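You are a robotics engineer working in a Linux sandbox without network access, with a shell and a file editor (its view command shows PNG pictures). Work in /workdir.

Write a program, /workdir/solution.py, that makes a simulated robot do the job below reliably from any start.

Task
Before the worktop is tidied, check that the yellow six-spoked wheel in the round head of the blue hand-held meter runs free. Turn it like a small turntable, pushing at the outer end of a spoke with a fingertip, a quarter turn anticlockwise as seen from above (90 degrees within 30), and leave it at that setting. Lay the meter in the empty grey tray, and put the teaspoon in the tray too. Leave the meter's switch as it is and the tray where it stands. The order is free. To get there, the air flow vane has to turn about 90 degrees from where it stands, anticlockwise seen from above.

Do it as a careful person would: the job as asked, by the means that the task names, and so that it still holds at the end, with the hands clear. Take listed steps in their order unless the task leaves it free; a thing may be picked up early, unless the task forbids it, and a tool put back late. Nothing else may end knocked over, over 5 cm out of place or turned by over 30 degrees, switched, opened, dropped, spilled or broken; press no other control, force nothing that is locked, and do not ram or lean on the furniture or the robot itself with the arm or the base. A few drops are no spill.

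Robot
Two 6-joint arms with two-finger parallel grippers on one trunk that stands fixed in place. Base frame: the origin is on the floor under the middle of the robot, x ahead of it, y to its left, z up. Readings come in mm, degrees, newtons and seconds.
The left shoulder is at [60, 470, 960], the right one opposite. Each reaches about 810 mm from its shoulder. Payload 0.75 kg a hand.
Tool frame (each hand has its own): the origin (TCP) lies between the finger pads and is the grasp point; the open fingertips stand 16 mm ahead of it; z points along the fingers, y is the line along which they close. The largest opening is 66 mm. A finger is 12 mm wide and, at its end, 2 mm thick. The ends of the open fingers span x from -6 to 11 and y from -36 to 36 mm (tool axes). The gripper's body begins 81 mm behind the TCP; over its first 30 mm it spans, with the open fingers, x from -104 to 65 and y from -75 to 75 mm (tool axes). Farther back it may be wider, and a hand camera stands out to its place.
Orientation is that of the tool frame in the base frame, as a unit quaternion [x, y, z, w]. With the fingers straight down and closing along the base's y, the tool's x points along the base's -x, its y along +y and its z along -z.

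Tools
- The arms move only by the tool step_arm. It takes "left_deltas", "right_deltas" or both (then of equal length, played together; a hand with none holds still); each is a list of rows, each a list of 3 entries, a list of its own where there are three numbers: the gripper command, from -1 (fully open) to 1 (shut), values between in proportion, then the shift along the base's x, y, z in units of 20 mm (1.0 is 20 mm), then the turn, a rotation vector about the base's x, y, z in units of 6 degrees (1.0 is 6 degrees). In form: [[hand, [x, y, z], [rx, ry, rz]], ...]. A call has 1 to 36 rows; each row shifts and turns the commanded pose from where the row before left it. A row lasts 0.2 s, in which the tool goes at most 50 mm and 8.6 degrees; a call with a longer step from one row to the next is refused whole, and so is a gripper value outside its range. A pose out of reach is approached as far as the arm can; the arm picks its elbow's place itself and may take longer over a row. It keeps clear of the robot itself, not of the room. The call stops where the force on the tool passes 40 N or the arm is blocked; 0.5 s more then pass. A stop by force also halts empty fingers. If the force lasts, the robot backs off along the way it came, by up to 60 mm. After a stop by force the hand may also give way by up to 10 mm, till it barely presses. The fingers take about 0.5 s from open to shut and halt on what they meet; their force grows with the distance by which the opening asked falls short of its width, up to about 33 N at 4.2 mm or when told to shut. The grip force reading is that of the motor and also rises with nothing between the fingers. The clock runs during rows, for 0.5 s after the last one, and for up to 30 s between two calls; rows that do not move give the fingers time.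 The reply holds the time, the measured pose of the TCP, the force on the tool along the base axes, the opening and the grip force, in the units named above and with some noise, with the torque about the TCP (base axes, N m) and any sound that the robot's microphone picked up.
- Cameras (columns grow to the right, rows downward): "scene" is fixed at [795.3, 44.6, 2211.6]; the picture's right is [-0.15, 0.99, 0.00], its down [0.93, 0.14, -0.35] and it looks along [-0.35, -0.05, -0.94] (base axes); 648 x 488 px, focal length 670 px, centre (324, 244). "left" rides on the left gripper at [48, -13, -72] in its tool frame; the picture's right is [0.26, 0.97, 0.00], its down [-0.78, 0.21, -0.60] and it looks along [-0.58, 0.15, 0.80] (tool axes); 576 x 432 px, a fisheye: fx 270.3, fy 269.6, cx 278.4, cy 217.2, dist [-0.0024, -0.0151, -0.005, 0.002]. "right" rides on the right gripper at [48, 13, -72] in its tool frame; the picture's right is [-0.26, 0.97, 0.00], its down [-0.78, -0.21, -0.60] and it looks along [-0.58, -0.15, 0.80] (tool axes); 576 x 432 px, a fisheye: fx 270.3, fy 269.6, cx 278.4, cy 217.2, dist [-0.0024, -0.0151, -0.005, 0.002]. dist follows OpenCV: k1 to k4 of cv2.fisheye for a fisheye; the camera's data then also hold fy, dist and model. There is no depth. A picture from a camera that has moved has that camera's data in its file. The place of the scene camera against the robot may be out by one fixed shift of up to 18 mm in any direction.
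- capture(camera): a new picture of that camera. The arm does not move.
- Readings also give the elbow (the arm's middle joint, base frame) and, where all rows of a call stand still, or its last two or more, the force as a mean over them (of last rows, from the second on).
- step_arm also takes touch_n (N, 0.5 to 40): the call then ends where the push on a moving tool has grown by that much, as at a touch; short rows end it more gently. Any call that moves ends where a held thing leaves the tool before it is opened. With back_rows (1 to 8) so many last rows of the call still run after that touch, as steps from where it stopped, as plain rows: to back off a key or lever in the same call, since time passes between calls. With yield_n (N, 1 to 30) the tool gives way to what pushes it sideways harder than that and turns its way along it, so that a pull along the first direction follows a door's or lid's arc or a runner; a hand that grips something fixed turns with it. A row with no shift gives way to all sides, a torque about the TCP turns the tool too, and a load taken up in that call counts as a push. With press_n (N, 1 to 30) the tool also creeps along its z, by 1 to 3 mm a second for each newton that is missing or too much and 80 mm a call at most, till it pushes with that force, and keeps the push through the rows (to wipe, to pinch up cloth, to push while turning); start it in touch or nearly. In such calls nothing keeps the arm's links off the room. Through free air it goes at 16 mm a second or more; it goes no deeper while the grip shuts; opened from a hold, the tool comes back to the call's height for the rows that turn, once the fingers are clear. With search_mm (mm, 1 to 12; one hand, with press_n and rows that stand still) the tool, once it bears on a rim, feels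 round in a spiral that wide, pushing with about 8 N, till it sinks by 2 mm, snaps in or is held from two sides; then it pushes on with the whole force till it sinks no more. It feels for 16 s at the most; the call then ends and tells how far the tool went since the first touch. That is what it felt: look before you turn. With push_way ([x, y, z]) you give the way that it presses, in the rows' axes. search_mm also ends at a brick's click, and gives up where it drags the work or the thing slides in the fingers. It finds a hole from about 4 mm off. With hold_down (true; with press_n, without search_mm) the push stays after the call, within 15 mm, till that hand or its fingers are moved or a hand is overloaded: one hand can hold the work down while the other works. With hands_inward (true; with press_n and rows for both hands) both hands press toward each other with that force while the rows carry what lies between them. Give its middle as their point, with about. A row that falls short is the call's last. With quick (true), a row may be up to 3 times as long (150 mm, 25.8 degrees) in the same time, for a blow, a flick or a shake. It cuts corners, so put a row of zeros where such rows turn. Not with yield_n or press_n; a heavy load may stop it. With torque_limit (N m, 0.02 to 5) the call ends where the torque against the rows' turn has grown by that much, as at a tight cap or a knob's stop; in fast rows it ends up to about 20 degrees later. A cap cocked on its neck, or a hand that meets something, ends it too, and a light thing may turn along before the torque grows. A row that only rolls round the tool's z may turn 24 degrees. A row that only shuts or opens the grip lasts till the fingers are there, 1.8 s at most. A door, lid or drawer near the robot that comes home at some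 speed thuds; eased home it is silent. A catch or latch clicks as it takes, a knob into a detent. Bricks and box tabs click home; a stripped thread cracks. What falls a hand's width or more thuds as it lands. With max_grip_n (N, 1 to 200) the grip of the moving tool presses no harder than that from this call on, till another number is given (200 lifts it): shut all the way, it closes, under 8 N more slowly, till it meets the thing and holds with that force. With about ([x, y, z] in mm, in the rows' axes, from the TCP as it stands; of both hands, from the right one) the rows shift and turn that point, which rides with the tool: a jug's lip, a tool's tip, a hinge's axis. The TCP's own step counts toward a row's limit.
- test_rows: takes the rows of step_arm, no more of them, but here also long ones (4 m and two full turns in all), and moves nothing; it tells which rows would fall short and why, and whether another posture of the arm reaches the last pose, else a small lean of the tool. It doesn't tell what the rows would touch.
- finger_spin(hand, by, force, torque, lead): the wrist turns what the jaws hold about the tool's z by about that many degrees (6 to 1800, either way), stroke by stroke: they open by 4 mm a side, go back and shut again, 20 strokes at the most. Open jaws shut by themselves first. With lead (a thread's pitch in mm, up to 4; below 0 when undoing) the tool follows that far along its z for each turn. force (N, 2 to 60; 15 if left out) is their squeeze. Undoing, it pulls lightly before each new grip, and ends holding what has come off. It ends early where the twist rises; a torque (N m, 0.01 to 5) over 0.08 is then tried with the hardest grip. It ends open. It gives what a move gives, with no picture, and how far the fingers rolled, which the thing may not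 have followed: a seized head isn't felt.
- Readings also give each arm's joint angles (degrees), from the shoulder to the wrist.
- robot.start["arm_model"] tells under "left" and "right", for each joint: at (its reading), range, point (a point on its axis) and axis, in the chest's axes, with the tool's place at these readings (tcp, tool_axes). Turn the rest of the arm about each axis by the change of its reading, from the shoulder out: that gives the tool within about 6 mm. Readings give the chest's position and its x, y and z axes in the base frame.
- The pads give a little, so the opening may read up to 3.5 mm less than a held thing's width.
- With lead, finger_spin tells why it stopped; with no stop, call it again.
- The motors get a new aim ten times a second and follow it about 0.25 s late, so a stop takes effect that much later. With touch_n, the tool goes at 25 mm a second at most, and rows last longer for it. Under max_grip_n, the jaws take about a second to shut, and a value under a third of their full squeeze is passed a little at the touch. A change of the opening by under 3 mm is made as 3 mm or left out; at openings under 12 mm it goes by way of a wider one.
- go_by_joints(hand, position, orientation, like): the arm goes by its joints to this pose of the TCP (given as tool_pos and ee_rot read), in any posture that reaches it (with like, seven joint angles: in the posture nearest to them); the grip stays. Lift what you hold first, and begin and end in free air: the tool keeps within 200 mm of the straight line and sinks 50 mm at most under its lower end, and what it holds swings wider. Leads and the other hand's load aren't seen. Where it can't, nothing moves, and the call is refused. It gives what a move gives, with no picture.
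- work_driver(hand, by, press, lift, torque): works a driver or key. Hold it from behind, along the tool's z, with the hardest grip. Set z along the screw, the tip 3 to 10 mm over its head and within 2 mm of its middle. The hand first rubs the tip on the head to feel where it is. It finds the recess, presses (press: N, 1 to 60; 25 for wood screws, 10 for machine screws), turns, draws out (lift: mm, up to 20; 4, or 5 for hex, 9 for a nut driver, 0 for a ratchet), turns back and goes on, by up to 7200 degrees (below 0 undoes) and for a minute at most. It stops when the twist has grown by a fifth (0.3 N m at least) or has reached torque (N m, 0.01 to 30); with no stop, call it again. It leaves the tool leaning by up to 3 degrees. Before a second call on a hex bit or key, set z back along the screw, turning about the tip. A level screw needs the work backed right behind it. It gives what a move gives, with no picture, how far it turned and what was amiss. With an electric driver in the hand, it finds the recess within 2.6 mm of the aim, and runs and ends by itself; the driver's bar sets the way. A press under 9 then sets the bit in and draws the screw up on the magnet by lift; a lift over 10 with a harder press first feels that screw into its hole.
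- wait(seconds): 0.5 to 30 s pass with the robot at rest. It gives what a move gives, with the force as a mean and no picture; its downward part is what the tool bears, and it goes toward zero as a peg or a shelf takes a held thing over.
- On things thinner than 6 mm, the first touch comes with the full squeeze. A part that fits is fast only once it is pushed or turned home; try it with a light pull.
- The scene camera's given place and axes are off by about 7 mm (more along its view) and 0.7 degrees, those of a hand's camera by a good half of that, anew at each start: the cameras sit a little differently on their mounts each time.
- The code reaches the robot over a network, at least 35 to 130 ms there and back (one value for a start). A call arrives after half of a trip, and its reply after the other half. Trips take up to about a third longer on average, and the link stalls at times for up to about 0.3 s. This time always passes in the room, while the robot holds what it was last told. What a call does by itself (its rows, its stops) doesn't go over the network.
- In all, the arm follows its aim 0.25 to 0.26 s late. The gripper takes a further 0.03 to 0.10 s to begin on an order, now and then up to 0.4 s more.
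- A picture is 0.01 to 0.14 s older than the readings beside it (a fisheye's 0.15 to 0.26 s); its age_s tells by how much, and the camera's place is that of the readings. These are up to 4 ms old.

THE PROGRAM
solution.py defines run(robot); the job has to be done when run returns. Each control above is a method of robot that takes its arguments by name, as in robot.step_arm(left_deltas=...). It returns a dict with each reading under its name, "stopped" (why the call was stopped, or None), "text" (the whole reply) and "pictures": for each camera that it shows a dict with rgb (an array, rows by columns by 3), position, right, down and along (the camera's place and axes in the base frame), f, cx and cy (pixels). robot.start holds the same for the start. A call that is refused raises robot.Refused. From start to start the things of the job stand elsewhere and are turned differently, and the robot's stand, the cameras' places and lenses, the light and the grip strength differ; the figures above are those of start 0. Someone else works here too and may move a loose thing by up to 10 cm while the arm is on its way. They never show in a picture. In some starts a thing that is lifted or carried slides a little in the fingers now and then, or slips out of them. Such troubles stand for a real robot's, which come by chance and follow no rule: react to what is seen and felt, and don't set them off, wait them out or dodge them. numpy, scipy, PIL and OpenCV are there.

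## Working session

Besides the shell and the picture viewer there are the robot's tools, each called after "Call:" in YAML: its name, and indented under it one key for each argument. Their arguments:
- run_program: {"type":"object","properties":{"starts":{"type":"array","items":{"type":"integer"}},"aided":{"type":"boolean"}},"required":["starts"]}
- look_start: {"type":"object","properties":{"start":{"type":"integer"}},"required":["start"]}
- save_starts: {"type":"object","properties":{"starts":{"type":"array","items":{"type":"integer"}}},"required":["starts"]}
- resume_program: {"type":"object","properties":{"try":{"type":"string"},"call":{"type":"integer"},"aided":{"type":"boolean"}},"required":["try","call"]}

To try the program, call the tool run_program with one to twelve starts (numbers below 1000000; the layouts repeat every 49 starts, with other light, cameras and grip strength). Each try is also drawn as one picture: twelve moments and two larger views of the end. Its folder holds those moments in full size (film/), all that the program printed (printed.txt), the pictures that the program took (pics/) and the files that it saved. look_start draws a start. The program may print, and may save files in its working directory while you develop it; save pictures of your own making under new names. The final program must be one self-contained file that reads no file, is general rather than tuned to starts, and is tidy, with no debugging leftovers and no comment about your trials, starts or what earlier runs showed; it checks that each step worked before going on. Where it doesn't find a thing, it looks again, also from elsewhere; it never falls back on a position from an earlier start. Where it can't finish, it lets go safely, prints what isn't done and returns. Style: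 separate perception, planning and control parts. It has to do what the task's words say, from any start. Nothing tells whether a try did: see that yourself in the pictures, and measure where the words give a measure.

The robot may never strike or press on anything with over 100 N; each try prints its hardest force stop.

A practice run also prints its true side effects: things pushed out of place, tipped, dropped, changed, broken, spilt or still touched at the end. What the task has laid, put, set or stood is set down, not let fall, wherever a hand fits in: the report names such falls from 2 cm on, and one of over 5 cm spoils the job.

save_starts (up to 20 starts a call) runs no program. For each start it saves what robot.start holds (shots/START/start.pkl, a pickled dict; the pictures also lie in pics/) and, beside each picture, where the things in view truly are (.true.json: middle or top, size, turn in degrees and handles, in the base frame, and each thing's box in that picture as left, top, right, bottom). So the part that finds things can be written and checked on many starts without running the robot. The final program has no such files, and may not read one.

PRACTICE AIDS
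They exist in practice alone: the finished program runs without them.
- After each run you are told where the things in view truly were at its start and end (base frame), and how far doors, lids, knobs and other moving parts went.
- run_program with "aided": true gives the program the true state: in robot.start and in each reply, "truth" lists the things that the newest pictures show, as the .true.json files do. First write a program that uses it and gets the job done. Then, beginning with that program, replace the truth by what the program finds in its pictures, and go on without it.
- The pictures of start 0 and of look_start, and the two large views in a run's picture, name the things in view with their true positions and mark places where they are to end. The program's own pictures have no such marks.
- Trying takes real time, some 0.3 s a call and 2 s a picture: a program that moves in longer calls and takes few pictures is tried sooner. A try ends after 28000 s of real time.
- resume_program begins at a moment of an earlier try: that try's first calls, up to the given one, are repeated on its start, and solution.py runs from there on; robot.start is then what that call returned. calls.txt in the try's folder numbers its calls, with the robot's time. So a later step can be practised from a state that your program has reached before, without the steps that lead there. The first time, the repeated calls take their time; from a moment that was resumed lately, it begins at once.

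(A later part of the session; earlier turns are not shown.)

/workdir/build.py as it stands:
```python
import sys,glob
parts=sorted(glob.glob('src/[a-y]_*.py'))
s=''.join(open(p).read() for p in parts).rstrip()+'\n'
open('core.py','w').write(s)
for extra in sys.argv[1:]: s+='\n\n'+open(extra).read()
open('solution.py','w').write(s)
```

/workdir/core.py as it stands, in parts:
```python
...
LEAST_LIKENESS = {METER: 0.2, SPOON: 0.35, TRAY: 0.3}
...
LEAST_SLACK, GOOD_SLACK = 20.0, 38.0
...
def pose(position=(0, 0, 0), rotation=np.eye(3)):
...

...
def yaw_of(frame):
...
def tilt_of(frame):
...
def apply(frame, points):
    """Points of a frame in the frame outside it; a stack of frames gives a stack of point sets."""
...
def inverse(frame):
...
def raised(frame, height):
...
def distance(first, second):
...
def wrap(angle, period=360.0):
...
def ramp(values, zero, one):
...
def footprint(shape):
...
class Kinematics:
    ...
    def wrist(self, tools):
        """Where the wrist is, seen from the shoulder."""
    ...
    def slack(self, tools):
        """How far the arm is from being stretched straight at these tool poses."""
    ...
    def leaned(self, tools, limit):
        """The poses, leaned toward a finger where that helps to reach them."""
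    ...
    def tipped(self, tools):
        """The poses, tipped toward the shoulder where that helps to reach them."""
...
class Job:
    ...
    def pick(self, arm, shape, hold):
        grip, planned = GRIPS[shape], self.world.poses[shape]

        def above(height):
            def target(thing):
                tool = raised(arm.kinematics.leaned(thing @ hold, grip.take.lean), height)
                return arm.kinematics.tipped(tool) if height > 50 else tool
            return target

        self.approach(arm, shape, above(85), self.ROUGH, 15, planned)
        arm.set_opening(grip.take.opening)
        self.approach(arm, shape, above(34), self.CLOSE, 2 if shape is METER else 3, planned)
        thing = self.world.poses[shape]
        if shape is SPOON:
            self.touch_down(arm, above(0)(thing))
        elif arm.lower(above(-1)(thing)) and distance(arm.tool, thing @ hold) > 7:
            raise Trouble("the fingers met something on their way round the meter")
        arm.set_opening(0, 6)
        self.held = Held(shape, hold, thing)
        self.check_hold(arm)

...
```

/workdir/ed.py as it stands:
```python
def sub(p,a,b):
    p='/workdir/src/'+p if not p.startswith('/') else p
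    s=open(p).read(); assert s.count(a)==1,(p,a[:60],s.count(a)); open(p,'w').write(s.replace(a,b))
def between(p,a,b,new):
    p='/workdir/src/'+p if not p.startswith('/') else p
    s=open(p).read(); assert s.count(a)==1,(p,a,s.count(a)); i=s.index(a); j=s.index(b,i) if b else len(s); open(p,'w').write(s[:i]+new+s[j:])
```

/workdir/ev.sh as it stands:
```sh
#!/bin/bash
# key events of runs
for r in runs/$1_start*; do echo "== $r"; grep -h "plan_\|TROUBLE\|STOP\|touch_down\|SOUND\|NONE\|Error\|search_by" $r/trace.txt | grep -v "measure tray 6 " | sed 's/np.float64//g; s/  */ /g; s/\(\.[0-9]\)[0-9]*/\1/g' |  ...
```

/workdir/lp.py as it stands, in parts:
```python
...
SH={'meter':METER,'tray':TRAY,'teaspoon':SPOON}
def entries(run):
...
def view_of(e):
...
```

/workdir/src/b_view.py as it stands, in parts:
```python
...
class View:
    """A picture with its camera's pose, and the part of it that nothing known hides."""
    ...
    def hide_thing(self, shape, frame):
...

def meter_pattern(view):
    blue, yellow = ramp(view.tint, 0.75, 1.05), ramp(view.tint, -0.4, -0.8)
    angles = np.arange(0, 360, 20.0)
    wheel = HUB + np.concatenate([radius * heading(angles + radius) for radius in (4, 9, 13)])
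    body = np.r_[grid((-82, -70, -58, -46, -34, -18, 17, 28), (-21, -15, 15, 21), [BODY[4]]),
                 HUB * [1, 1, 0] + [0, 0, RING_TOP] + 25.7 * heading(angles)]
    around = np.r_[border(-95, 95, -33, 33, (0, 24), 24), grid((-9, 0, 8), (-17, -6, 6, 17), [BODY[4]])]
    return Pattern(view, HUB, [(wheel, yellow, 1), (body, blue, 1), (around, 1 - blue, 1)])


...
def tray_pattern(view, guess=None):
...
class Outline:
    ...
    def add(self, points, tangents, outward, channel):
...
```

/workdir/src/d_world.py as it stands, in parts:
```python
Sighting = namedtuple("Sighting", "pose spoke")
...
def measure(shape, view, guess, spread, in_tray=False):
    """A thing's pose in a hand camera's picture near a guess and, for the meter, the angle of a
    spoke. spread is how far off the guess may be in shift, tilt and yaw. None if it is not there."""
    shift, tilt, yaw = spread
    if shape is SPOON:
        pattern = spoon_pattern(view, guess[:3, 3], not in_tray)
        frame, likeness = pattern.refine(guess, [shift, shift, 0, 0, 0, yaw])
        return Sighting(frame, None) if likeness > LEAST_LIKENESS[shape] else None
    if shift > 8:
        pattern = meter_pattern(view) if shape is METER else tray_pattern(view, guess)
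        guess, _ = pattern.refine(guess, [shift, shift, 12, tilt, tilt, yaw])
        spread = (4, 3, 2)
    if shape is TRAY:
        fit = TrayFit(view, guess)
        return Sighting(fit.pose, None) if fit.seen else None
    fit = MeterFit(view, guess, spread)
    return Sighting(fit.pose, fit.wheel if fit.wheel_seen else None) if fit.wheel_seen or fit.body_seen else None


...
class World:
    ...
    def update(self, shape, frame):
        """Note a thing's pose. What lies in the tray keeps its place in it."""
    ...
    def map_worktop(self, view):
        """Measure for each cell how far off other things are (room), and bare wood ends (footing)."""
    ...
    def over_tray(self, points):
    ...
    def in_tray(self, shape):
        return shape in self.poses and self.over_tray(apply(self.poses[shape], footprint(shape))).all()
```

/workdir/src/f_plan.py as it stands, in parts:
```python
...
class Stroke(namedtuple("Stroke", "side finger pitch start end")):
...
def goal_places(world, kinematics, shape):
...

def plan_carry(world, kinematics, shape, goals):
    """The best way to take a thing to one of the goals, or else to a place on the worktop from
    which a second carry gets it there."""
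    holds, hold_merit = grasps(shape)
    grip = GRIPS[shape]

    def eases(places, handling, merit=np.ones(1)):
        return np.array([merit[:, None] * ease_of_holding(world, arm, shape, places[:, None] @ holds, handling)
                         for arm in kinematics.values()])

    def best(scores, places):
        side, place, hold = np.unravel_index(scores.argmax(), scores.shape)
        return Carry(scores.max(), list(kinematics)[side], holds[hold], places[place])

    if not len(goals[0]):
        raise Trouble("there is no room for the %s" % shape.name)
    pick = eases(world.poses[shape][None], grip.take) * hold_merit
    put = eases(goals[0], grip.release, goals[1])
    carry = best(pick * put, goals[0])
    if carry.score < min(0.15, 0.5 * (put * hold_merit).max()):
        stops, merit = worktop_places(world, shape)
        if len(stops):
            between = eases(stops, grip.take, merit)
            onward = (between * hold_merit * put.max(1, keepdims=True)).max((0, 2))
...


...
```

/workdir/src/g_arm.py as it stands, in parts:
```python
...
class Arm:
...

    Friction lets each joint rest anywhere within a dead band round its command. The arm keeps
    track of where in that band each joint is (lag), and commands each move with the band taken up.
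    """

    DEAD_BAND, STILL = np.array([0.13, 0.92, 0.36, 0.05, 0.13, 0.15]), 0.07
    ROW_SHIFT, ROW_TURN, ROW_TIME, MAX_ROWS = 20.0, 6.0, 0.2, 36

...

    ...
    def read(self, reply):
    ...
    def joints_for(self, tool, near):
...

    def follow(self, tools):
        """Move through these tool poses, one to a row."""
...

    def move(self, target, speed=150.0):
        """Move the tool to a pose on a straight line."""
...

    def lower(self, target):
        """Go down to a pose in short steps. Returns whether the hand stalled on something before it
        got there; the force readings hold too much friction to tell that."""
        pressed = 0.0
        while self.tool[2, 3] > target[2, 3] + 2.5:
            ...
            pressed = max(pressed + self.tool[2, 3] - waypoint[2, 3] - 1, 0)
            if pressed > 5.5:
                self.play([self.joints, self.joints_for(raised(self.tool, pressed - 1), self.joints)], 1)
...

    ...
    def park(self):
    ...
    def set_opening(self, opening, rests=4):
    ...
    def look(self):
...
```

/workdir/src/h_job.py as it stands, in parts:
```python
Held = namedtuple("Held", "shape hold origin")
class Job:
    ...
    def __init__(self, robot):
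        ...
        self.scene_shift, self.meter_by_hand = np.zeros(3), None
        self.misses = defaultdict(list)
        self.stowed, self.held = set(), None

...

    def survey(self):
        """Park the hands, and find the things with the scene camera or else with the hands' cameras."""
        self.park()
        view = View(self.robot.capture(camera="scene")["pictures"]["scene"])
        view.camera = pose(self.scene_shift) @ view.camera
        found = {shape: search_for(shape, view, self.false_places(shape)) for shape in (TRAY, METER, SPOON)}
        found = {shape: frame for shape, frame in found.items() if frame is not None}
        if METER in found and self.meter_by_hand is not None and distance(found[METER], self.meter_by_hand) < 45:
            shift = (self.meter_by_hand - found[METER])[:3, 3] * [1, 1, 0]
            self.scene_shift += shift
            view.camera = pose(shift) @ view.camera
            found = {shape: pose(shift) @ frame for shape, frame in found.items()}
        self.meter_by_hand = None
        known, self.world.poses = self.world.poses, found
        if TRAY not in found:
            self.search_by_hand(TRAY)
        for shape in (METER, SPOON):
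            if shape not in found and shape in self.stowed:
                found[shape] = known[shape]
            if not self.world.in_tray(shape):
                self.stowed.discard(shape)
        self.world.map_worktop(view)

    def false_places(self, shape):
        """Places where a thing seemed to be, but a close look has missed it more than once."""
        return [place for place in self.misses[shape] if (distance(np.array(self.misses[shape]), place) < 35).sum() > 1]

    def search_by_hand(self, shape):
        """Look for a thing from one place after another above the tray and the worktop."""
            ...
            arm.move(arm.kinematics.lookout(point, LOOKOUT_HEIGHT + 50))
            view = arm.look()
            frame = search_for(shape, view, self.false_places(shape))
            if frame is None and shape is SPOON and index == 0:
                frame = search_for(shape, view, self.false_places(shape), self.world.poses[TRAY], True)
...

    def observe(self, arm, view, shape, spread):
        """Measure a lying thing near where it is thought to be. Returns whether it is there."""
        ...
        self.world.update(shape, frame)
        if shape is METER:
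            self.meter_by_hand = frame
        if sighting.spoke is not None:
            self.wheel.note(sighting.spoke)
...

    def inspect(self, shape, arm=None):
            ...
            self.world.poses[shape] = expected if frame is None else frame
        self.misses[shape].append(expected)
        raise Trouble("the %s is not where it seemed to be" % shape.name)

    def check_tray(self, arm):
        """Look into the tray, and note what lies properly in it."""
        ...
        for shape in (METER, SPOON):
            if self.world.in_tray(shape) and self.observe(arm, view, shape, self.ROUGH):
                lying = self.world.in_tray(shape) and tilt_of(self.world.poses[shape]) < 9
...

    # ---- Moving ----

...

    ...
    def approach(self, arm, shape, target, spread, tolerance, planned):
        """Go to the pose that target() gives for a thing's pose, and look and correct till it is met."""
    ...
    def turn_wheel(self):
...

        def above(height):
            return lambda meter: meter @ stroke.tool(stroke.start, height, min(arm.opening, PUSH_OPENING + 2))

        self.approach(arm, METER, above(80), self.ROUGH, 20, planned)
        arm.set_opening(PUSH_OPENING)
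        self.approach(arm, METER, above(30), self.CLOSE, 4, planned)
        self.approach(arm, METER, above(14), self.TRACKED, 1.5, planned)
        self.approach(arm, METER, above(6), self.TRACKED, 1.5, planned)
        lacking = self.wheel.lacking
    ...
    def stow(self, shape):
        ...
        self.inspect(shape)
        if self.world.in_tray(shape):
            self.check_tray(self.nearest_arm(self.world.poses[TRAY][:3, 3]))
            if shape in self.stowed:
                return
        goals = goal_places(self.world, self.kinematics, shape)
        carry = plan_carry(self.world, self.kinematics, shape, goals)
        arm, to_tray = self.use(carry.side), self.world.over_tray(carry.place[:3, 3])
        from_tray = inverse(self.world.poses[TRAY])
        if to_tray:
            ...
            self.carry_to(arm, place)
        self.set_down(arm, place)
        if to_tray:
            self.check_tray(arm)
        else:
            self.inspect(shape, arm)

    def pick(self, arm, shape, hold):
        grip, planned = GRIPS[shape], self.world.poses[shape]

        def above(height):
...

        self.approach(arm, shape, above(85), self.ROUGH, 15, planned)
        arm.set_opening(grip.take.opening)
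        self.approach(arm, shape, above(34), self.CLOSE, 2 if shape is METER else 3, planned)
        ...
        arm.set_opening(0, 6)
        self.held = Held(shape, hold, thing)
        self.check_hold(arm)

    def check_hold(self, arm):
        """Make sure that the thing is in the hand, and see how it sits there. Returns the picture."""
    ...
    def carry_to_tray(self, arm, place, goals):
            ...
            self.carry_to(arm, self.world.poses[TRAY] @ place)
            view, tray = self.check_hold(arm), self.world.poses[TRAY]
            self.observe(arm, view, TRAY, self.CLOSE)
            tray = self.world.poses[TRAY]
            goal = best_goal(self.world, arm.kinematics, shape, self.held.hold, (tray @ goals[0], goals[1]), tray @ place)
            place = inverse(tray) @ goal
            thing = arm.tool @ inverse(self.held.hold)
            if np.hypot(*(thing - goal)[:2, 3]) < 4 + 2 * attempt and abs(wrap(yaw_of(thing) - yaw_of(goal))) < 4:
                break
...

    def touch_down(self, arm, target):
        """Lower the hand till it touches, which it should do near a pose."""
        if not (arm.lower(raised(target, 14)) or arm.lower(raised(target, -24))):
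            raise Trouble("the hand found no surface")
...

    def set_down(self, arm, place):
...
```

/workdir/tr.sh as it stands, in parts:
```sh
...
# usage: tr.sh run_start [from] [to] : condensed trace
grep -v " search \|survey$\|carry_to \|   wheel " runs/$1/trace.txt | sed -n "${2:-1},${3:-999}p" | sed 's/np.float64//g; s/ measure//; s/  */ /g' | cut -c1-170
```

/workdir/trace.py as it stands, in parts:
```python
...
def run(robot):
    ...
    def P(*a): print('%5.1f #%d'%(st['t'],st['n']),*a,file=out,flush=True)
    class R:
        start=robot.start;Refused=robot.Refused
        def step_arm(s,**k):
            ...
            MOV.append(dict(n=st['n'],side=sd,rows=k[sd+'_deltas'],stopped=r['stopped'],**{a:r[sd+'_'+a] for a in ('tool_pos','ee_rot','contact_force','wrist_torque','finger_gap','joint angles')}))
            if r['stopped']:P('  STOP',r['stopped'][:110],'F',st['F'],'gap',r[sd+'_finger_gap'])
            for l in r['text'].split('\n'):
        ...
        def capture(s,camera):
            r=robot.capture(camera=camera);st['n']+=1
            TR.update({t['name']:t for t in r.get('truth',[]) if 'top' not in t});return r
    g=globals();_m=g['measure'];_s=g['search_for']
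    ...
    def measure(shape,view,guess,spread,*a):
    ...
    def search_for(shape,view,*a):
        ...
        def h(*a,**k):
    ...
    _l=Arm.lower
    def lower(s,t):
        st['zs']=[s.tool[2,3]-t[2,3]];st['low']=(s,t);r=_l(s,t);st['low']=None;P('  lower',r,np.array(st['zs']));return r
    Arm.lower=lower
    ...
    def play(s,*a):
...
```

View /workdir/view/m.png

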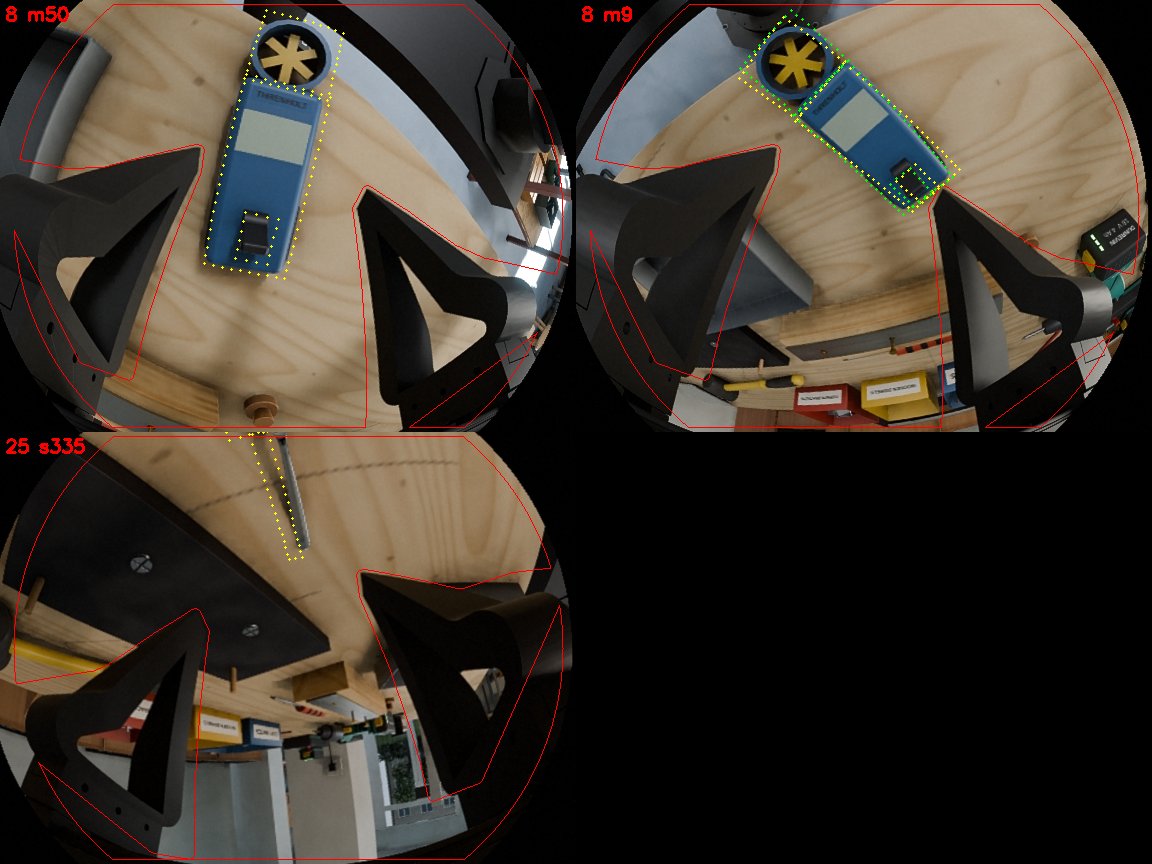

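```bash
cd /workdir && grep "plan_\|TROUBLE\|STOP\|touch_down\|SOUND\|Error\|search_by\|check_hold\|measure tray 30\|set_down" runs/014_start12/trace.txt | sed 's/np.float64//g; s/  */ /g; s/\(\.[0-9]\)[0-9]*/\1/g; s/measure //; s/check_hold/ch/' | cut -c1-135 | head -90
```

```text
 20.1 #9 plan_stroke Stroke(side='left', finger=1, pitch=(22.0), start=(-54.4), end=(43.6))
 65.5 #46 plan_carry left 0.0 hold [-12. -0. 23.] y0 p-0 place [380. 175. 915.] y-100 t0.0 rel [242.2 118.4 0. ] y176 t0.0
 87.6 #61 ch gap 54.4 hold [-11.6 0.2 20.6] y0 p0.4 thing [482.9 188. 914.9] y114 t0.5 slack 61
 90.4 #62 STOP stopped in row 7 (left hand): the held thing left the tool; the commanded pose is now the measured one F [-1.1 0. 1.6] g
 90.4 #62 TROUBLE stopped in row 7 (left hand): the held thing left the tool; the commanded pose is now the measured one
101.1 #67 plan_carry left 0.0 hold [-12. -0. 23.] y0 p-0 place [380. 175. 915.] y-100 t0.0 rel [236.9 121.4 0. ] y176 t0.0
124.5 #83 ch gap 54.4 hold [-11.5 0.1 18.9] y0 p-0.1 thing [484.3 182.8 914.4] y116 t0.5 slack 56
126.7 #85 ch gap 54.4 hold [-11.7 0.2 18.7] y-0 p0.4 thing [485.4 181.4 965.5] y116 t0.8 slack 36
132.2 #86 set_down left 
148.3 #99 touch_down [ 0.4 0.4 -0.1] F[-1.6 1.7 5.9] slack 146
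148.3 #100 ch gap 54.4 hold [-11.4 0.1 19. ] y0 p0.4 thing [380.6 175.6 914.7] y-100 t0.7 slack 146
169.8 #110 plan_carry left 0.0 hold [-12. -0. 23.] y0 p-0 place [380. 150. 915.] y80 t0.0 rel [218.5 117.2 0. ] y-4 t0.0
194.3 #124 ch gap 54.4 hold [-10.9 0.3 20.9] y0 p0.0 thing [380.1 175.5 914.9] y-100 t0.7 slack 142
196.6 #126 ch gap 54.4 hold [-10.5 0.2 21.8] y0 p2.1 thing [380.8 174.4 963.8] y-100 t1.9 slack 117
203.1 #127 set_down left 
219.0 #140 touch_down [ 0.1 0.9 -0.2] F[-8.4 7.5 0.2] slack 122
219.0 #141 ch gap 54.4 hold [-10.3 0.3 21.8] y0 p2.8 thing [380.3 150.7 914.9] y80 t0.9 slack 122
238.9 #151 plan_carry right 0.1 hold [-27.6 -0. 25.1] y180 p34 place [ 380. -300. 915.] y80 t0.0 rel [231.4 -74.7 0. ] y176 t0.0
269.0 #166 ch gap 55.9 hold [-25.8 -16.8 23.8] y-170 p34.2 thing [366. 157.9 915.5] y77 t3.4 slack 23
271.6 #167 STOP stopped in row 7 (right hand): the held thing left the tool; the commanded pose is now the measured one F [-2.2 -1.5 0.
271.6 #167 TROUBLE stopped in row 7 (right hand): the held thing left the tool; the commanded pose is now the measured one
284.8 #172 plan_carry left 0.1 hold [-32.8 -0. 21.6] y0 p-27 place [439.2 -69. 918. ] y-104 t0.0 rel [ 0. 18. 3.] y172 t0.0
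290.7 #174 tray 30 0.7 [27 34 20 24] 0.9 [474.4 -83.4 913.9] y82 t1.2 TRUE [473. -78. 935.] -96 t0
310.3 #190 ch gap 54.4 hold [-32.1 0.4 20.5] y0 p-27.2 thing [396.6 148.9 914.9] y83 t0.4 slack 38
312.6 #192 ch gap 54.4 hold [-32.1 0.5 20.7] y0 p-26.7 thing [400. 146.8 962.4] y83 t6.9 slack 36
319.9 #194 ch gap 54.4 hold [-32.1 0.4 20.4] y0 p-27.3 thing [462.1 -84.5 974.8] y-106 t17.3 slack 6
321.6 #196 ch gap 54.4 hold [-32.1 0.4 20.4] y0 p-27.4 thing [469.5 -80.9 983.2] y-98 t20.6 slack 31
323.1 #198 ch gap 54.4 hold [-32. 0.4 20.3] y0 p-27.4 thing [467.2 -80. 985.6] y-98 t21.0 slack 33
323.1 #198 set_down left 
325.8 #200 TROUBLE the hand met something too soon
332.8 #201 set_down left 
349.1 #214 touch_down [-1. 1.2 4.4] F[-0.7 0.8 6.9] slack 41
349.1 #215 ch gap 54.4 hold [-32.2 0.4 20.5] y0 p-27.7 thing [395.5 150. 919. ] y83 t0.4 slack 41
368.2 #223 plan_carry left 0.0 hold [-12. -0. 23.] y0 p-0 place [380. 150. 915.] y80 t0.0 rel [218.1 118.5 0. ] y-5 t0.0
391.0 #237 ch gap 54.4 hold [-11.2 0.1 23.1] y0 p0.2 thing [394.5 150.4 915.3] y82 t0.3 slack 105
393.3 #239 ch gap 54.4 hold [-11.3 0.1 23. ] y-0 p0.6 thing [395.5 149.9 963.1] y82 t1.0 slack 82
394.8 #240 set_down left 
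410.9 #253 touch_down [ 1. -0.6 2.7] F[-1.9 3. 7.4] slack 116
410.9 #254 ch gap 54.4 hold [-10.9 0.2 25.6] y-0 p1.4 thing [381.3 149. 915.1] y80 t0.6 slack 116
429.9 #264 plan_carry right 0.1 hold [-27.6 -0. 25.1] y180 p34 place [ 380. -325. 915.] y80 t0.0 rel [-255.6 72.3 0. ] y-4 t0.0
458.4 #278 ch gap 55.9 hold [-23.1 -1.9 24.1] y-176 p34.2 thing [376.2 148.3 917. ] y84 t1.1 slack 25
460.7 #280 ch gap 55.9 hold [-16.4 -1.1 22.1] y-177 p34.4 thing [382.6 143.1 959.9] y85 t14.8 slack 35
466.6 #281 set_down right 
485.7 #296 touch_down [1.7 1.7 1. ] F[-3. -0.2 5.6] slack 298
485.7 #297 ch gap 55.8 hold [-16.4 -1.1 22.1] y-177 p34.4 thing [ 382.1 -323. 916.3] y79 t1.1 slack 298
504.8 #307 plan_carry right 0.8 hold [-15.2 -0. 22.8] y0 p-12 place [496.2 -79. 918. ] y84 t0.0 rel [ -0. -24. 3.] y-0 t0.0
510.6 #309 tray 30 0.5 [ 8 38 24 17] 0.8 [473. -74.1 918.8] y86 t2.7 TRUE [473. -78. 935.] -96 t0
530.4 #322 ch gap 54.4 hold [-15.4 -0.3 22.6] y-0 p-11.6 thing [ 389.7 -314.2 914.5] y78 t0.2 slack 230
532.7 #324 ch gap 54.4 hold [-15.4 -0.2 22.7] y-1 p-11.3 thing [ 391.2 -314.4 969.9] y79 t1.4 slack 200
536.5 #326 ch gap 54.4 hold [-15.3 -0.3 22.8] y-0 p-11.4 thing [509. -73.4 962.7] y86 t13.3 slack 37
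538.0 #328 ch gap 54.4 hold [-14.7 -0.3 24.9] y-0 p-9.0 thing [501.7 -81. 959.2] y86 t9.4 slack 38
538.0 #328 set_down right 
540.5 #330 TROUBLE the hand met something too soon
544.0 #331 set_down right 
558.0 #342 touch_down [1.7 1.1 8. ] F[-4.1 -1.6 7.1] slack 224
558.0 #343 ch gap 54.4 hold [-14.8 -0.2 30.8] y0 p-10.3 thing [ 391.1 -313.2 917. ] y78 t0.5 slack 224
573.3 #351 plan_carry right 0.8 hold [-15.2 -0. 22.8] y0 p-12 place [491.4 -80.8 918. ] y84 t0.0 rel [ 0. -24. 3.] y0 t0.0
579.1 #353 tray 30 0.5 [ 8 40 24 14] 0.8 [473.6 -74.5 919.1] y86 t2.8 TRUE [473. -78. 935.] -96 t0
599.2 #366 ch gap 54.4 hold [-15.2 -0.4 23.8] y-0 p-11.5 thing [ 390.7 -312.9 914.8] y78 t0.2 slack 227
601.4 #368 ch gap 54.4 hold [-15.3 -0.2 23.9] y-1 p-11.3 thing [ 393.6 -312.7 969. ] y78 t1.5 slack 198
604.5 #369 STOP stopped in row 9 (right hand): the held thing left the tool; the commanded pose is now the measured one F [11.2 6.9 6.9
604.5 #369 TROUBLE stopped in row 9 (right hand): the held thing left the tool; the commanded pose is now the measured one
614.2 #374 plan_carry right 0.9 hold [-14.4 -0. 17.5] y180 p12 place [438.3 -40.3 918. ] y81 t0.0 rel [ -0. -36. 3.] y180 t0.0
617.8 #376 tray 30 0.4 [19 11 12 29] 0.6 [479.4 -39.7 919.9] y-96 t3.6 TRUE [480. -45. 935.] -99 t0
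640.5 #394 touch_down [-0. -0.3 -9.3] F[-7. -0.9 9.3] slack 211
642.5 #396 ch gap 6.0 hold [-14.4 -0. 17.5] y180 p12.0 thing [ 454.1 -401. 905.2] y36 t0.6 slack 210
644.8 #398 ch gap 6.0 hold [-14.4 -0. 17.5] y180 p12.0 thing [ 457.2 -405. 965.5] y36 t0.3 slack 177
649.4 #400 ch gap 6.1 hold [-14.4 -0. 17.5] y180 p12.0 thing [455.9 -32.2 966.6] y84 t17.3 slack 38
649.4 #400 set_down right 
656.9 #406 TROUBLE the hand met something too soon
658.3 #408 ch gap 6.1 hold [-14.4 -0. 17.5] y180 p12.0 thing [461.5 -31.5 959.1] y84 t18.7 slack 38
662.8 #409 set_down right 
680.3 #423 touch_down [ 1.4 -0.2 -1. ] F[-7.6 -0.9 7.2] slack 205
680.3 #424 ch gap 6.3 hold [-14.4 -0. 17.5] y180 p12.0 thing [ 458. -405.5 914.2] y36 t0.8 slack 205
691.1 #430 search_by_hand teaspoon
756.7 #460 TROUBLE the teaspoon is nowhere to be seen
759.5 #462 search_by_hand teaspoon
825.8 #492 TROUBLE the teaspoon is nowhere to be seen
828.8 #494 search_by_hand teaspoon
895.1 #524 TROUBLE the teaspoon is nowhere to be seen
898.0 #526 search_by_hand teaspoon
964.2 #556 TROUBLE the teaspoon is nowhere to be seen
```

View /workdir/runs/014_start12/film.png

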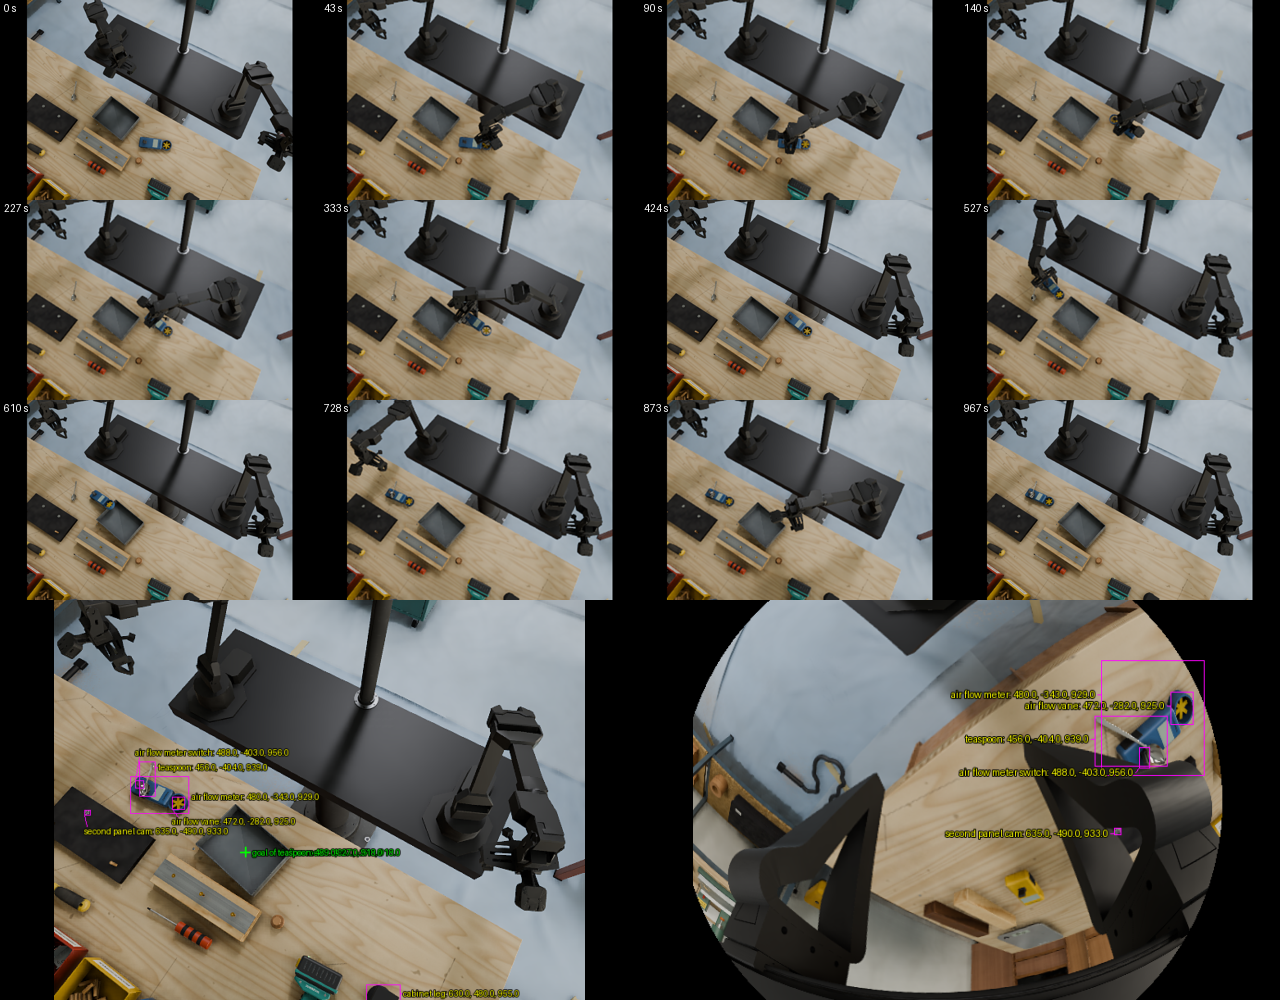

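```bash
cd /workdir && grep "   wheel " runs/015_start13/trace.txt | head -14; python jl.py 015_start13 17 37; for r in runs/01[1-5]_start*; do echo $r $(grep "   wheel " $r/trace.txt | head -18 | awk '{print $4"/"$7}' | tail -n +4 | tr '\n' ' '); done
```

```text
 27.7 #14    wheel -0.0 tip r14.8 a-51 z30.7 F[4.3 0.  5.8]
 29.3 #16    wheel 0.0 tip r16.3 a-55 z15.1 F[2.9 0.5 5. ]
 30.7 #18    wheel -0.1 tip r16.2 a-53 z5.8 F[ 3.1 -0.8  6.5]
 32.3 #20    wheel -0.1 tip r15.9 a-56 z0.3 F[2.1 0.  6.3]
 34.2 #22    wheel 6.0 tip r16.0 a-43 z-0.9 F[16.  -8.   0.8]
 36.0 #24    wheel 23.8 tip r18.0 a-25 z-1.6 F[15.8 -8.8  0.8]
 37.9 #26    wheel 36.9 tip r17.1 a-16 z-0.9 F[14.1 -8.3 -2.3]
 39.7 #28    wheel 60.4 tip r17.6 a5 z-0.1 F[-11.3  10.5  -1.9]
 41.5 #30    wheel 65.0 tip r15.7 a18 z2.4 F[-10.4  10.5  -3.1]
 43.3 #32    wheel 66.6 tip r16.6 a33 z1.9 F[-10.9  12.5  -3.2]
 45.1 #34    wheel 73.5 tip r16.0 a50 z1.8 F[-10.5  13.7  -2.3]
 46.5 #36    wheel 73.7 tip r15.6 a51 z1.6 F[-12.2  12.4  -1.9]
 48.2 #38    wheel 73.7 tip r15.1 a51 z5.7 F[-1.6  1.5 -8.9]
 50.2 #40    wheel 73.9 tip r14.6 a51 z24.6 F[-1.3  1.4 -9.4]
17 l g22 s170 r 3 dq [ 0.01  0.64  1.01  0.15 -1.38] off [-0.02  0.93 -0.44  0.21  0.31 -0.16] tau [-0.4 -2.7 -2.8]
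19 l g22 s172 r 4 dq [ 0.31  0.35  0.57 -0.24 -1.17] off [-0.16  0.93 -0.3   0.53  0.28 -0.81] tau [-0.5 -2.7 -2.4]
21 l g22 s185 r 5 dq [ 2.02 -2.28  3.38 -7.14 -4.33] off [-0.19 -1.03 -0.05  0.44  0.09 -0.79] tau [-1.  -0.3 -5.3]
23 l g22 s195 r 5 dq [ 2.66 -1.75  2.55 -9.89 -1.83] off [-0.27 -1.11 -0.14  0.99  0.06 -1.18] tau [-0.6 -0.3 -5.4]
25 l g22 s196 r 5 dq [ 2.97 -0.47  0.48 -8.62  1.57] off [-0.39 -1.42  0.19  1.11 -0.09 -1.14] tau [-0.3  0.5 -4.5]
27 l g22 s196 r 5 dq [ 3.33  0.02 -0.11 -7.74  4.32] off [-0.59  0.49 -0.8   1.35 -0.4  -1.7 ] tau [-1.   0.7  5. ]
29 l g22 s185 r 5 dq [ 2.59  1.74 -2.87 -3.53  6.56] off [-0.59  0.19 -0.09  0.81 -1.29 -0.91] tau [-1.1  1.2  5.1]
31 l g22 s174 r 5 dq [ 2.05  2.15 -2.95 -1.79  6.68] off [-0.58 -0.09  0.24  0.66 -1.85 -0.63] tau [-1.6  1.3  5.6]
33 l g22 s159 r 5 dq [ 1.57  2.91 -4.15  0.11  6.96] off [-0.66 -0.14  0.21  0.79 -1.85 -0.69] tau [-1.9  1.   5.4]
35 l g22 s155 r 3 dq [-0.19  0.72 -1.19  0.83  1.35] off [-0.86 -0.14  0.37  0.89 -1.88 -0.3 ] tau [-1.   0.8  5.3]
37 l g22 s152 r 4 dq [-0.12 -0.05 -0.85  0.34  0.99] off [-0.72 -2.28  0.52  0.66 -1.91 -0.66] tau [0.  3.5 2.9]
runs/011_start17 -1.2/a-55 9.5/a-41 24.5/a-24 42.8/a-6 52.5/a4 67.5/a19 82.5/a34 91.4/a43 101.0/a50 102.8/a53 102.5/a-81 102.5/a-81 102.5/a-80 102.6/a-81 98.7/a-92
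runs/011_start2 2.6/a-54 10.5/a-46 27.3/a-29 43.0/a-14 58.5/a2 74.9/a19 90.1/a34 90.2/a34 90.6/a35
runs/012_start0 0.3/a-58 14.1/a-44 27.4/a-29 44.2/a-12 63.1/a7 76.9/a20 86.4/a30 83.8/a31 83.7/a30
runs/012_start1
runs/012_start25
runs/012_start3 0.1/a-65 23.2/a-47 30.6/a-39 46.9/a-23 64.5/a-5 82.1/a12 91.4/a22 91.0/a21 91.2/a21
runs/012_start6 0.1/a-52 0.2/a-59 13.2/a-39 18.3/a-30 36.3/a-13 48.6/a-3 64.2/a13 81.4/a32 88.1/a38 91.0/a40 91.4/a38
runs/012_start8 0.4/a-54 9.1/a-45 30.3/a-28 45.4/a-11 62.1/a6 77.9/a22 84.9/a29 84.1/a30 83.9/a29
runs/013_start13
runs/013_start6
runs/013_start8
runs/014_start0 0.6/a-55 13.4/a-44 29.7/a-28 45.4/a-11 61.0/a5 77.0/a21 85.1/a29 84.0/a33 83.8/a30
runs/014_start1 0.1/a-63 18.3/a-45 34.0/a-29 48.2/a-15 64.1/a1 78.8/a16 87.6/a25 87.8/a22 87.7/a20
runs/014_start12 -2.4/a-58 6.2/a-41 23.0/a-24 37.1/a-10 50.4/a3 66.2/a19 79.1/a31 87.7/a39 91.7/a42 92.1/a44
runs/014_start25 0.4/a67 0.5/a64 13.0/a78 27.7/a93 45.5/a112 51.9/a119 56.3/a124 57.2/a123 57.5/a60 57.5/a64 57.5/a62 57.0/a61 67.3/a76 83.9/a94 84.9/a94
runs/014_start6 -0.0/a-61 -0.1/a-54 -0.1/a-52 6.3/a-43 16.1/a-32 35.2/a-14 51.6/a-0 64.8/a16 79.9/a30 93.3/a43 90.8/a41 91.0/a40
runs/014_start8 2.7/a-54 10.5/a-44 34.6/a-25 44.6/a-12 63.6/a7 76.8/a21 83.7/a28 91.2/a35 90.6/a32 90.2/a35
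runs/015_start13 -0.1/a-56 6.0/a-43 23.8/a-25 36.9/a-16 60.4/a5 65.0/a18 66.6/a33 73.5/a50 73.7/a51 73.7/a51 73.9/a51
runs/015_start6 -0.2/a-54 -0.1/a-56 7.5/a-42 20.0/a-29 34.0/a-15 54.6/a1 65.2/a15 80.2/a31 91.2/a42 93.5/a44 93.7/a42grep: runs/013_start13/trace.txt: No such file or directory
grep: runs/013_start6/trace.txt: No such file or directory
grep: runs/013_start8/trace.txt: No such file or directory
```

```bash
cd /workdir && cp -r src old/src_ctx4 && cat > e1.py <<'E'
from ed import *
# ---- arm
between('g_arm.py','    DEAD_BAND, STILL =','    ROW_SHIFT,','    STILL = 0.07\n')
sub('g_arm.py','''    track of where in that band each joint is (lag), and commands each move with the band taken up.''','''    track of where in that band each joint is (lag, from -1 to 1), and commands each move with the
    band taken up.''')
between('g_arm.py','    def follow(self, tools):','    def move(self','''    def dead_band(self, tool):
        """Half the width of each joint's dead band, which depends on how far out the arm is."""
        reach = np.hypot(*self.kinematics.wrist(tool)[:2])
        shoulder, elbow = np.interp(reach, (200, 520), (0.7, 1.44)), np.interp(reach, (280, 490), (0.42, 0.15))
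        return np.array([0.14, shoulder, elbow, 0.15, 0.18, 0.12])

    def follow(self, tools):
        """Move through these tool poses, one to a row. Errors grow along the way, so the end of a
        long way outward is taken from new readings."""
        if len(tools) > 7 and self.kinematics.slack(tools[-1]) < 2 * GOOD_SLACK:
            self.pass_through(tools[:-3])
            tools = tools[-3:]
        self.pass_through(tools)

    def pass_through(self, tools):
        joints = goal = origin = self.joints
        band = self.dead_band(self.tool)
        commands, lag = [joints + self.lag * band], 0.7 * self.lag
        for tool in tools:
            goal, band = self.joints_for(tool, goal), self.dead_band(tool)
            moving = np.abs(goal - joints) > self.STILL
            taken_up = np.where(moving, np.sign(goal - joints), lag)
            origin, lag = np.where(taken_up != lag, joints, origin), taken_up
            if len(commands) == 1:
                commands.append(joints + lag * band)
            joints = np.where(moving, goal, joints)
            commands.append(joints + lag * band)
        self.play(commands, 1)
        under_way = (np.abs(lag) == 1) & ((self.joints - origin) * lag > 0.2)
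        self.lag = np.where(under_way, lag, np.clip((commands[-1] - self.joints) / band, -1, 1))

''')
between('g_arm.py','    def lower(self, target):','        pressed = 0.0','''    def lower(self, target, firmness=11.0):
        """Go down to a pose in short steps. Returns whether the hand stalled on something, that is, fell
        behind by more than firmness; the force readings hold too much friction to tell that."""
''')
sub('g_arm.py','if pressed > 5.5:','if pressed > firmness:')
# ---- perception
sub('b_view.py','''def meter_pattern(view):
    blue, yellow = ramp(view.tint, 0.75, 1.05), ramp(view.tint, -0.4, -0.8)''','''def meter_pattern(view, glare=0.0):
    """glare is how much a wheel counts that the light has robbed of its colour."""
    blue, yellow = ramp(view.tint, 0.75, 1.05), glare + (1 - glare) * ramp(view.tint, -0.4, -0.8)''')
sub('d_world.py','pattern = meter_pattern(view) if shape is METER else tray_pattern(view, guess)','pattern = meter_pattern(view, 0.5) if shape is METER else tray_pattern(view, guess)')
sub('d_world.py','return Sighting(frame, None) if likeness > LEAST_LIKENESS[shape] else None','return Sighting(frame, None) if likeness > 0.6 * LEAST_LIKENESS[shape] else None')
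sub('d_world.py','''        return shape in self.poses and self.over_tray(apply(self.poses[shape], footprint(shape))).all()''','''        """Whether a thing is within the tray's rim. The spoon's ends are not measured well enough to count."""
        points = footprint(shape) * (0.7 if shape is SPOON else 1)
        return {shape, TRAY} <= set(self.poses) and self.over_tray(apply(self.poses[shape], points)).all()''')
# ---- planning
sub('f_plan.py','''def plan_carry(world, kinematics, shape, goals):
    """The best way to take a thing to one of the goals, or else to a place on the worktop from
    which a second carry gets it there."""''','''def plan_carry(world, kinematics, shape, goals, failed=(), stops_made=0):
    """The best way to take a thing to one of the goals, or else to a place on the worktop from
    which a second carry gets it there. The holds of failed carries count for less."""''')
sub('f_plan.py','''    put = eases(goals[0], grip.release, goals[1])
''','''    for carry in failed:
        pick[list(kinematics).index(carry.side), :, np.isclose(holds, carry.hold)[:, :3, :3].all((1, 2))] *= 0.6
    put = eases(goals[0], grip.release, goals[1])
''')
sub('f_plan.py','min(0.15, 0.5 *','min(0.15 * 0.2 ** stops_made, 0.5 *')
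# ---- job
sub('h_job.py','''        self.misses = defaultdict(list)
''','''        self.misses, self.failed_carries, self.stops_made = defaultdict(list), defaultdict(list), Counter()
''')
between('h_job.py','    def survey(self):','    def false_places','''    def survey(self):
        """Park the hands, and find the things with the scene camera. What a hand's camera has seen
        lying in the tray is left as it is."""
        self.park()
        view, poses = View(self.robot.capture(camera="scene")["pictures"]["scene"]), self.world.poses
        view.camera = pose(self.scene_shift) @ view.camera
        settled = self.stowed and self.stowed | {TRAY}
        for shape in (shape for shape in (METER, SPOON, TRAY) if shape not in settled):
            frame = search_for(shape, view, self.false_places(shape), poses.get(TRAY) if shape is TRAY else None)
            if frame is not None:
                poses[shape] = self.align_scene(view, frame) if shape is METER else frame
        if TRAY not in poses:
            self.search_by_hand(TRAY)
        self.world.map_worktop(view)

    def align_scene(self, view, meter):
        """Shift the scene camera so that it agrees with the hands' last sight of the meter."""
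        by_hand, self.meter_by_hand = self.meter_by_hand, None
        if by_hand is None or distance(meter, by_hand) > 45:
            return meter
        shift = (by_hand - meter)[:3, 3] * [1, 1, 0]
        self.scene_shift += shift
        view.camera = pose(shift) @ view.camera
        return pose(shift) @ meter

''')
sub('h_job.py','''            view = arm.look()
            frame = search_for(shape, view, self.false_places(shape))
''','''            view = self.look_for(arm, shape)
            frame = search_for(shape, view, self.false_places(shape))
''')
sub('h_job.py','''    def observe(self, arm, view, shape, spread):''','''    def look_for(self, arm, shape):
        """A hand camera's view. The meter's edges could pass for the spoon, and are left out for it."""
        view = arm.look()
        if shape is SPOON and METER in self.stowed:
            view.hide_thing(METER, self.world.poses[METER])
        return view

    def observe(self, arm, view, shape, spread):''')
sub('h_job.py','''        if shape is METER:
            self.meter_by_hand = frame
''','''        self.stowed.discard(shape)
        if shape is not TRAY and self.world.in_tray(shape) and tilt_of(frame) < 9:
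            self.stowed.add(shape)
        if shape is METER:
            self.meter_by_hand = frame
''')
sub('h_job.py','''            view = arm.look()
            if self.observe(arm, view, shape, self.ROUGH):''','''            view = self.look_for(arm, shape)
            if self.observe(arm, view, shape, self.ROUGH):''')
sub('h_job.py','''        self.misses[shape].append(expected)
''','''        self.misses[shape].append(expected)
        del self.world.poses[shape]
        self.stowed -= {METER, SPOON} if shape is TRAY else {shape}
''')
between('h_job.py','''            if self.world.in_tray(shape) and self.observe(arm, view, shape, self.ROUGH):''','    # ---- Moving','''            self.stowed.discard(shape)
            if self.world.in_tray(shape) and self.observe(arm, view, shape, self.ROUGH):
                view.hide_thing(shape, self.world.poses[shape])

''')
between('h_job.py','''        if self.world.in_tray(shape):
            self.check_tray(self.nearest''','''        arm, to_tray =''','''        if shape in self.stowed:
            return
        goals = goal_places(self.world, self.kinematics, shape)
        carry = plan_carry(self.world, self.kinematics, shape, goals, self.failed_carries[shape], self.stops_made[shape])
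        self.failed_carries[shape].append(carry)
''')
sub('h_job.py','''        self.set_down(arm, place)
        if to_tray:
            self.check_tray(arm)
        else:
''','''        self.set_down(arm, place)
        self.failed_carries[shape].clear()
        if to_tray:
            self.check_tray(arm)
        else:
            self.stops_made[shape] += 1
''')
between('h_job.py','''        def above(height):
            def target(thing):''','''        arm.set_opening(grip.take.opening)''','''        def above(height):
            return lambda thing: raised(arm.kinematics.leaned(thing @ hold, grip.take.lean), height)

        def drawn_back(thing):
            return arm.kinematics.tipped(above(34)(thing) @ pose([0, 0, -55]))

        self.approach(arm, shape, drawn_back, self.ROUGH, 15, planned)
''')
sub('h_job.py','''        self.held = Held(shape, hold, thing)
''','''        self.held = Held(shape, hold, self.world.poses.pop(shape))
''')
sub('h_job.py','''            view, tray = self.check_hold(arm), self.world.poses[TRAY]
            self.observe(arm, view, TRAY, self.CLOSE)
''','''            self.observe(arm, self.check_hold(arm), TRAY, self.CLOSE)
''')
between('h_job.py','''            thing = arm.tool @ inverse(self.held.hold)
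            if np.hypot(*(thing - goal)''','''                break''','''            miss = (arm.tool - goal @ self.held.hold)[:2, 3]
            askew = wrap(yaw_of(arm.tool @ inverse(self.held.hold)) - yaw_of(goal))
            if np.hypot(*miss) < 4 + 2 * attempt and abs(askew) < 4 + attempt:
''')
sub('h_job.py','arm.lower(raised(target, -24))','arm.lower(raised(target, -24), 5.5)')
# ---- trace
s=open('trace.py').read()
s=s.replace("""    def lower(s,t):
        st['zs']=[s.tool[2,3]-t[2,3]];st['low']=(s,t);r=_l(s,t)""","""    def lower(s,t,*a):
        st['zs']=[s.tool[2,3]-t[2,3]];st['low']=(s,t);r=_l(s,t,*a)""")
s=s.replace("""            if r['stopped']:P(""","""            watch(r)
            if r['stopped']:P(""")
s=s.replace("""            TR.update({t['name']:t for t in r.get('truth',[]) if 'top' not in t});return r""","""            watch(r);return r""")
s=s.replace("""    class R:
""","""    def watch(r):
        for t in r.get('truth',[]):
            if 'top' in t:continue
            o=TR.get(t['name']);TR[t['name']]=t
            if o and 'centre' in t and t['name'] not in ('air flow vane','air flow meter switch'):
                dd=np.array(t['centre'])-o['centre'];h=st['job'].held if 'job' in st else None
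                if np.abs(dd).max()>1.5 and not(h and h.shape.name in t['name']):P('  MOVED',t['name'],dd)
    class R:
""")
open('trace.py','w').write(s)
E
python e1.py && python build.py trace.py && sed -i 's/grep -h "plan_/grep -h "MOVED\\|plan_/' ev.sh && cat ev.sh && python - <<'E'
from lp import *
for run,n,sh in (('014_start8',50,'meter'),('014_start8',58,'meter'),('014_start25',335,'teaspoon')):
    e=[e for e in entries(run) if e['n']==n and e['shape']==sh][-1]
    r=measure(SH[sh],view_of(e),e['guess'],e['spread'],*e['args']);print(r and (r.pose[:3,3],r.spoke))
E
```

```text
#!/bin/bash
# key events of runs
for r in runs/$1_start*; do echo "== $r"; grep -h "MOVED\|plan_\|TROUBLE\|STOP\|touch_down\|SOUND\|NONE\|Error\|search_by" $r/trace.txt | grep -v "measure tray 6 " | sed 's/np.float64//g; s/  */ /g; s/\(\.[0-9]\)[0-9]*/\1/g' | cut -c1-${2:-150}; done
(array([385.99024219, 165.21343986, 913.17249423]), np.float64(0.21117263620877244))
(array([386.22969284, 165.29013106, 912.97435494]), np.float64(0.20585948300030524))
(array([ 581.58491634, -228.6401501 ,  915.        ]), None)
```

```bash
cd /workdir && python - <<'E'
from ed import *
sub('h_job.py','''        self.held = Held(shape, hold, self.world.poses.pop(shape))
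''','''        self.held = Held(shape, hold, self.world.poses.pop(shape))
        self.stowed.discard(shape)
''')
E
python build.py trace.py
```

```text
(no output)
```

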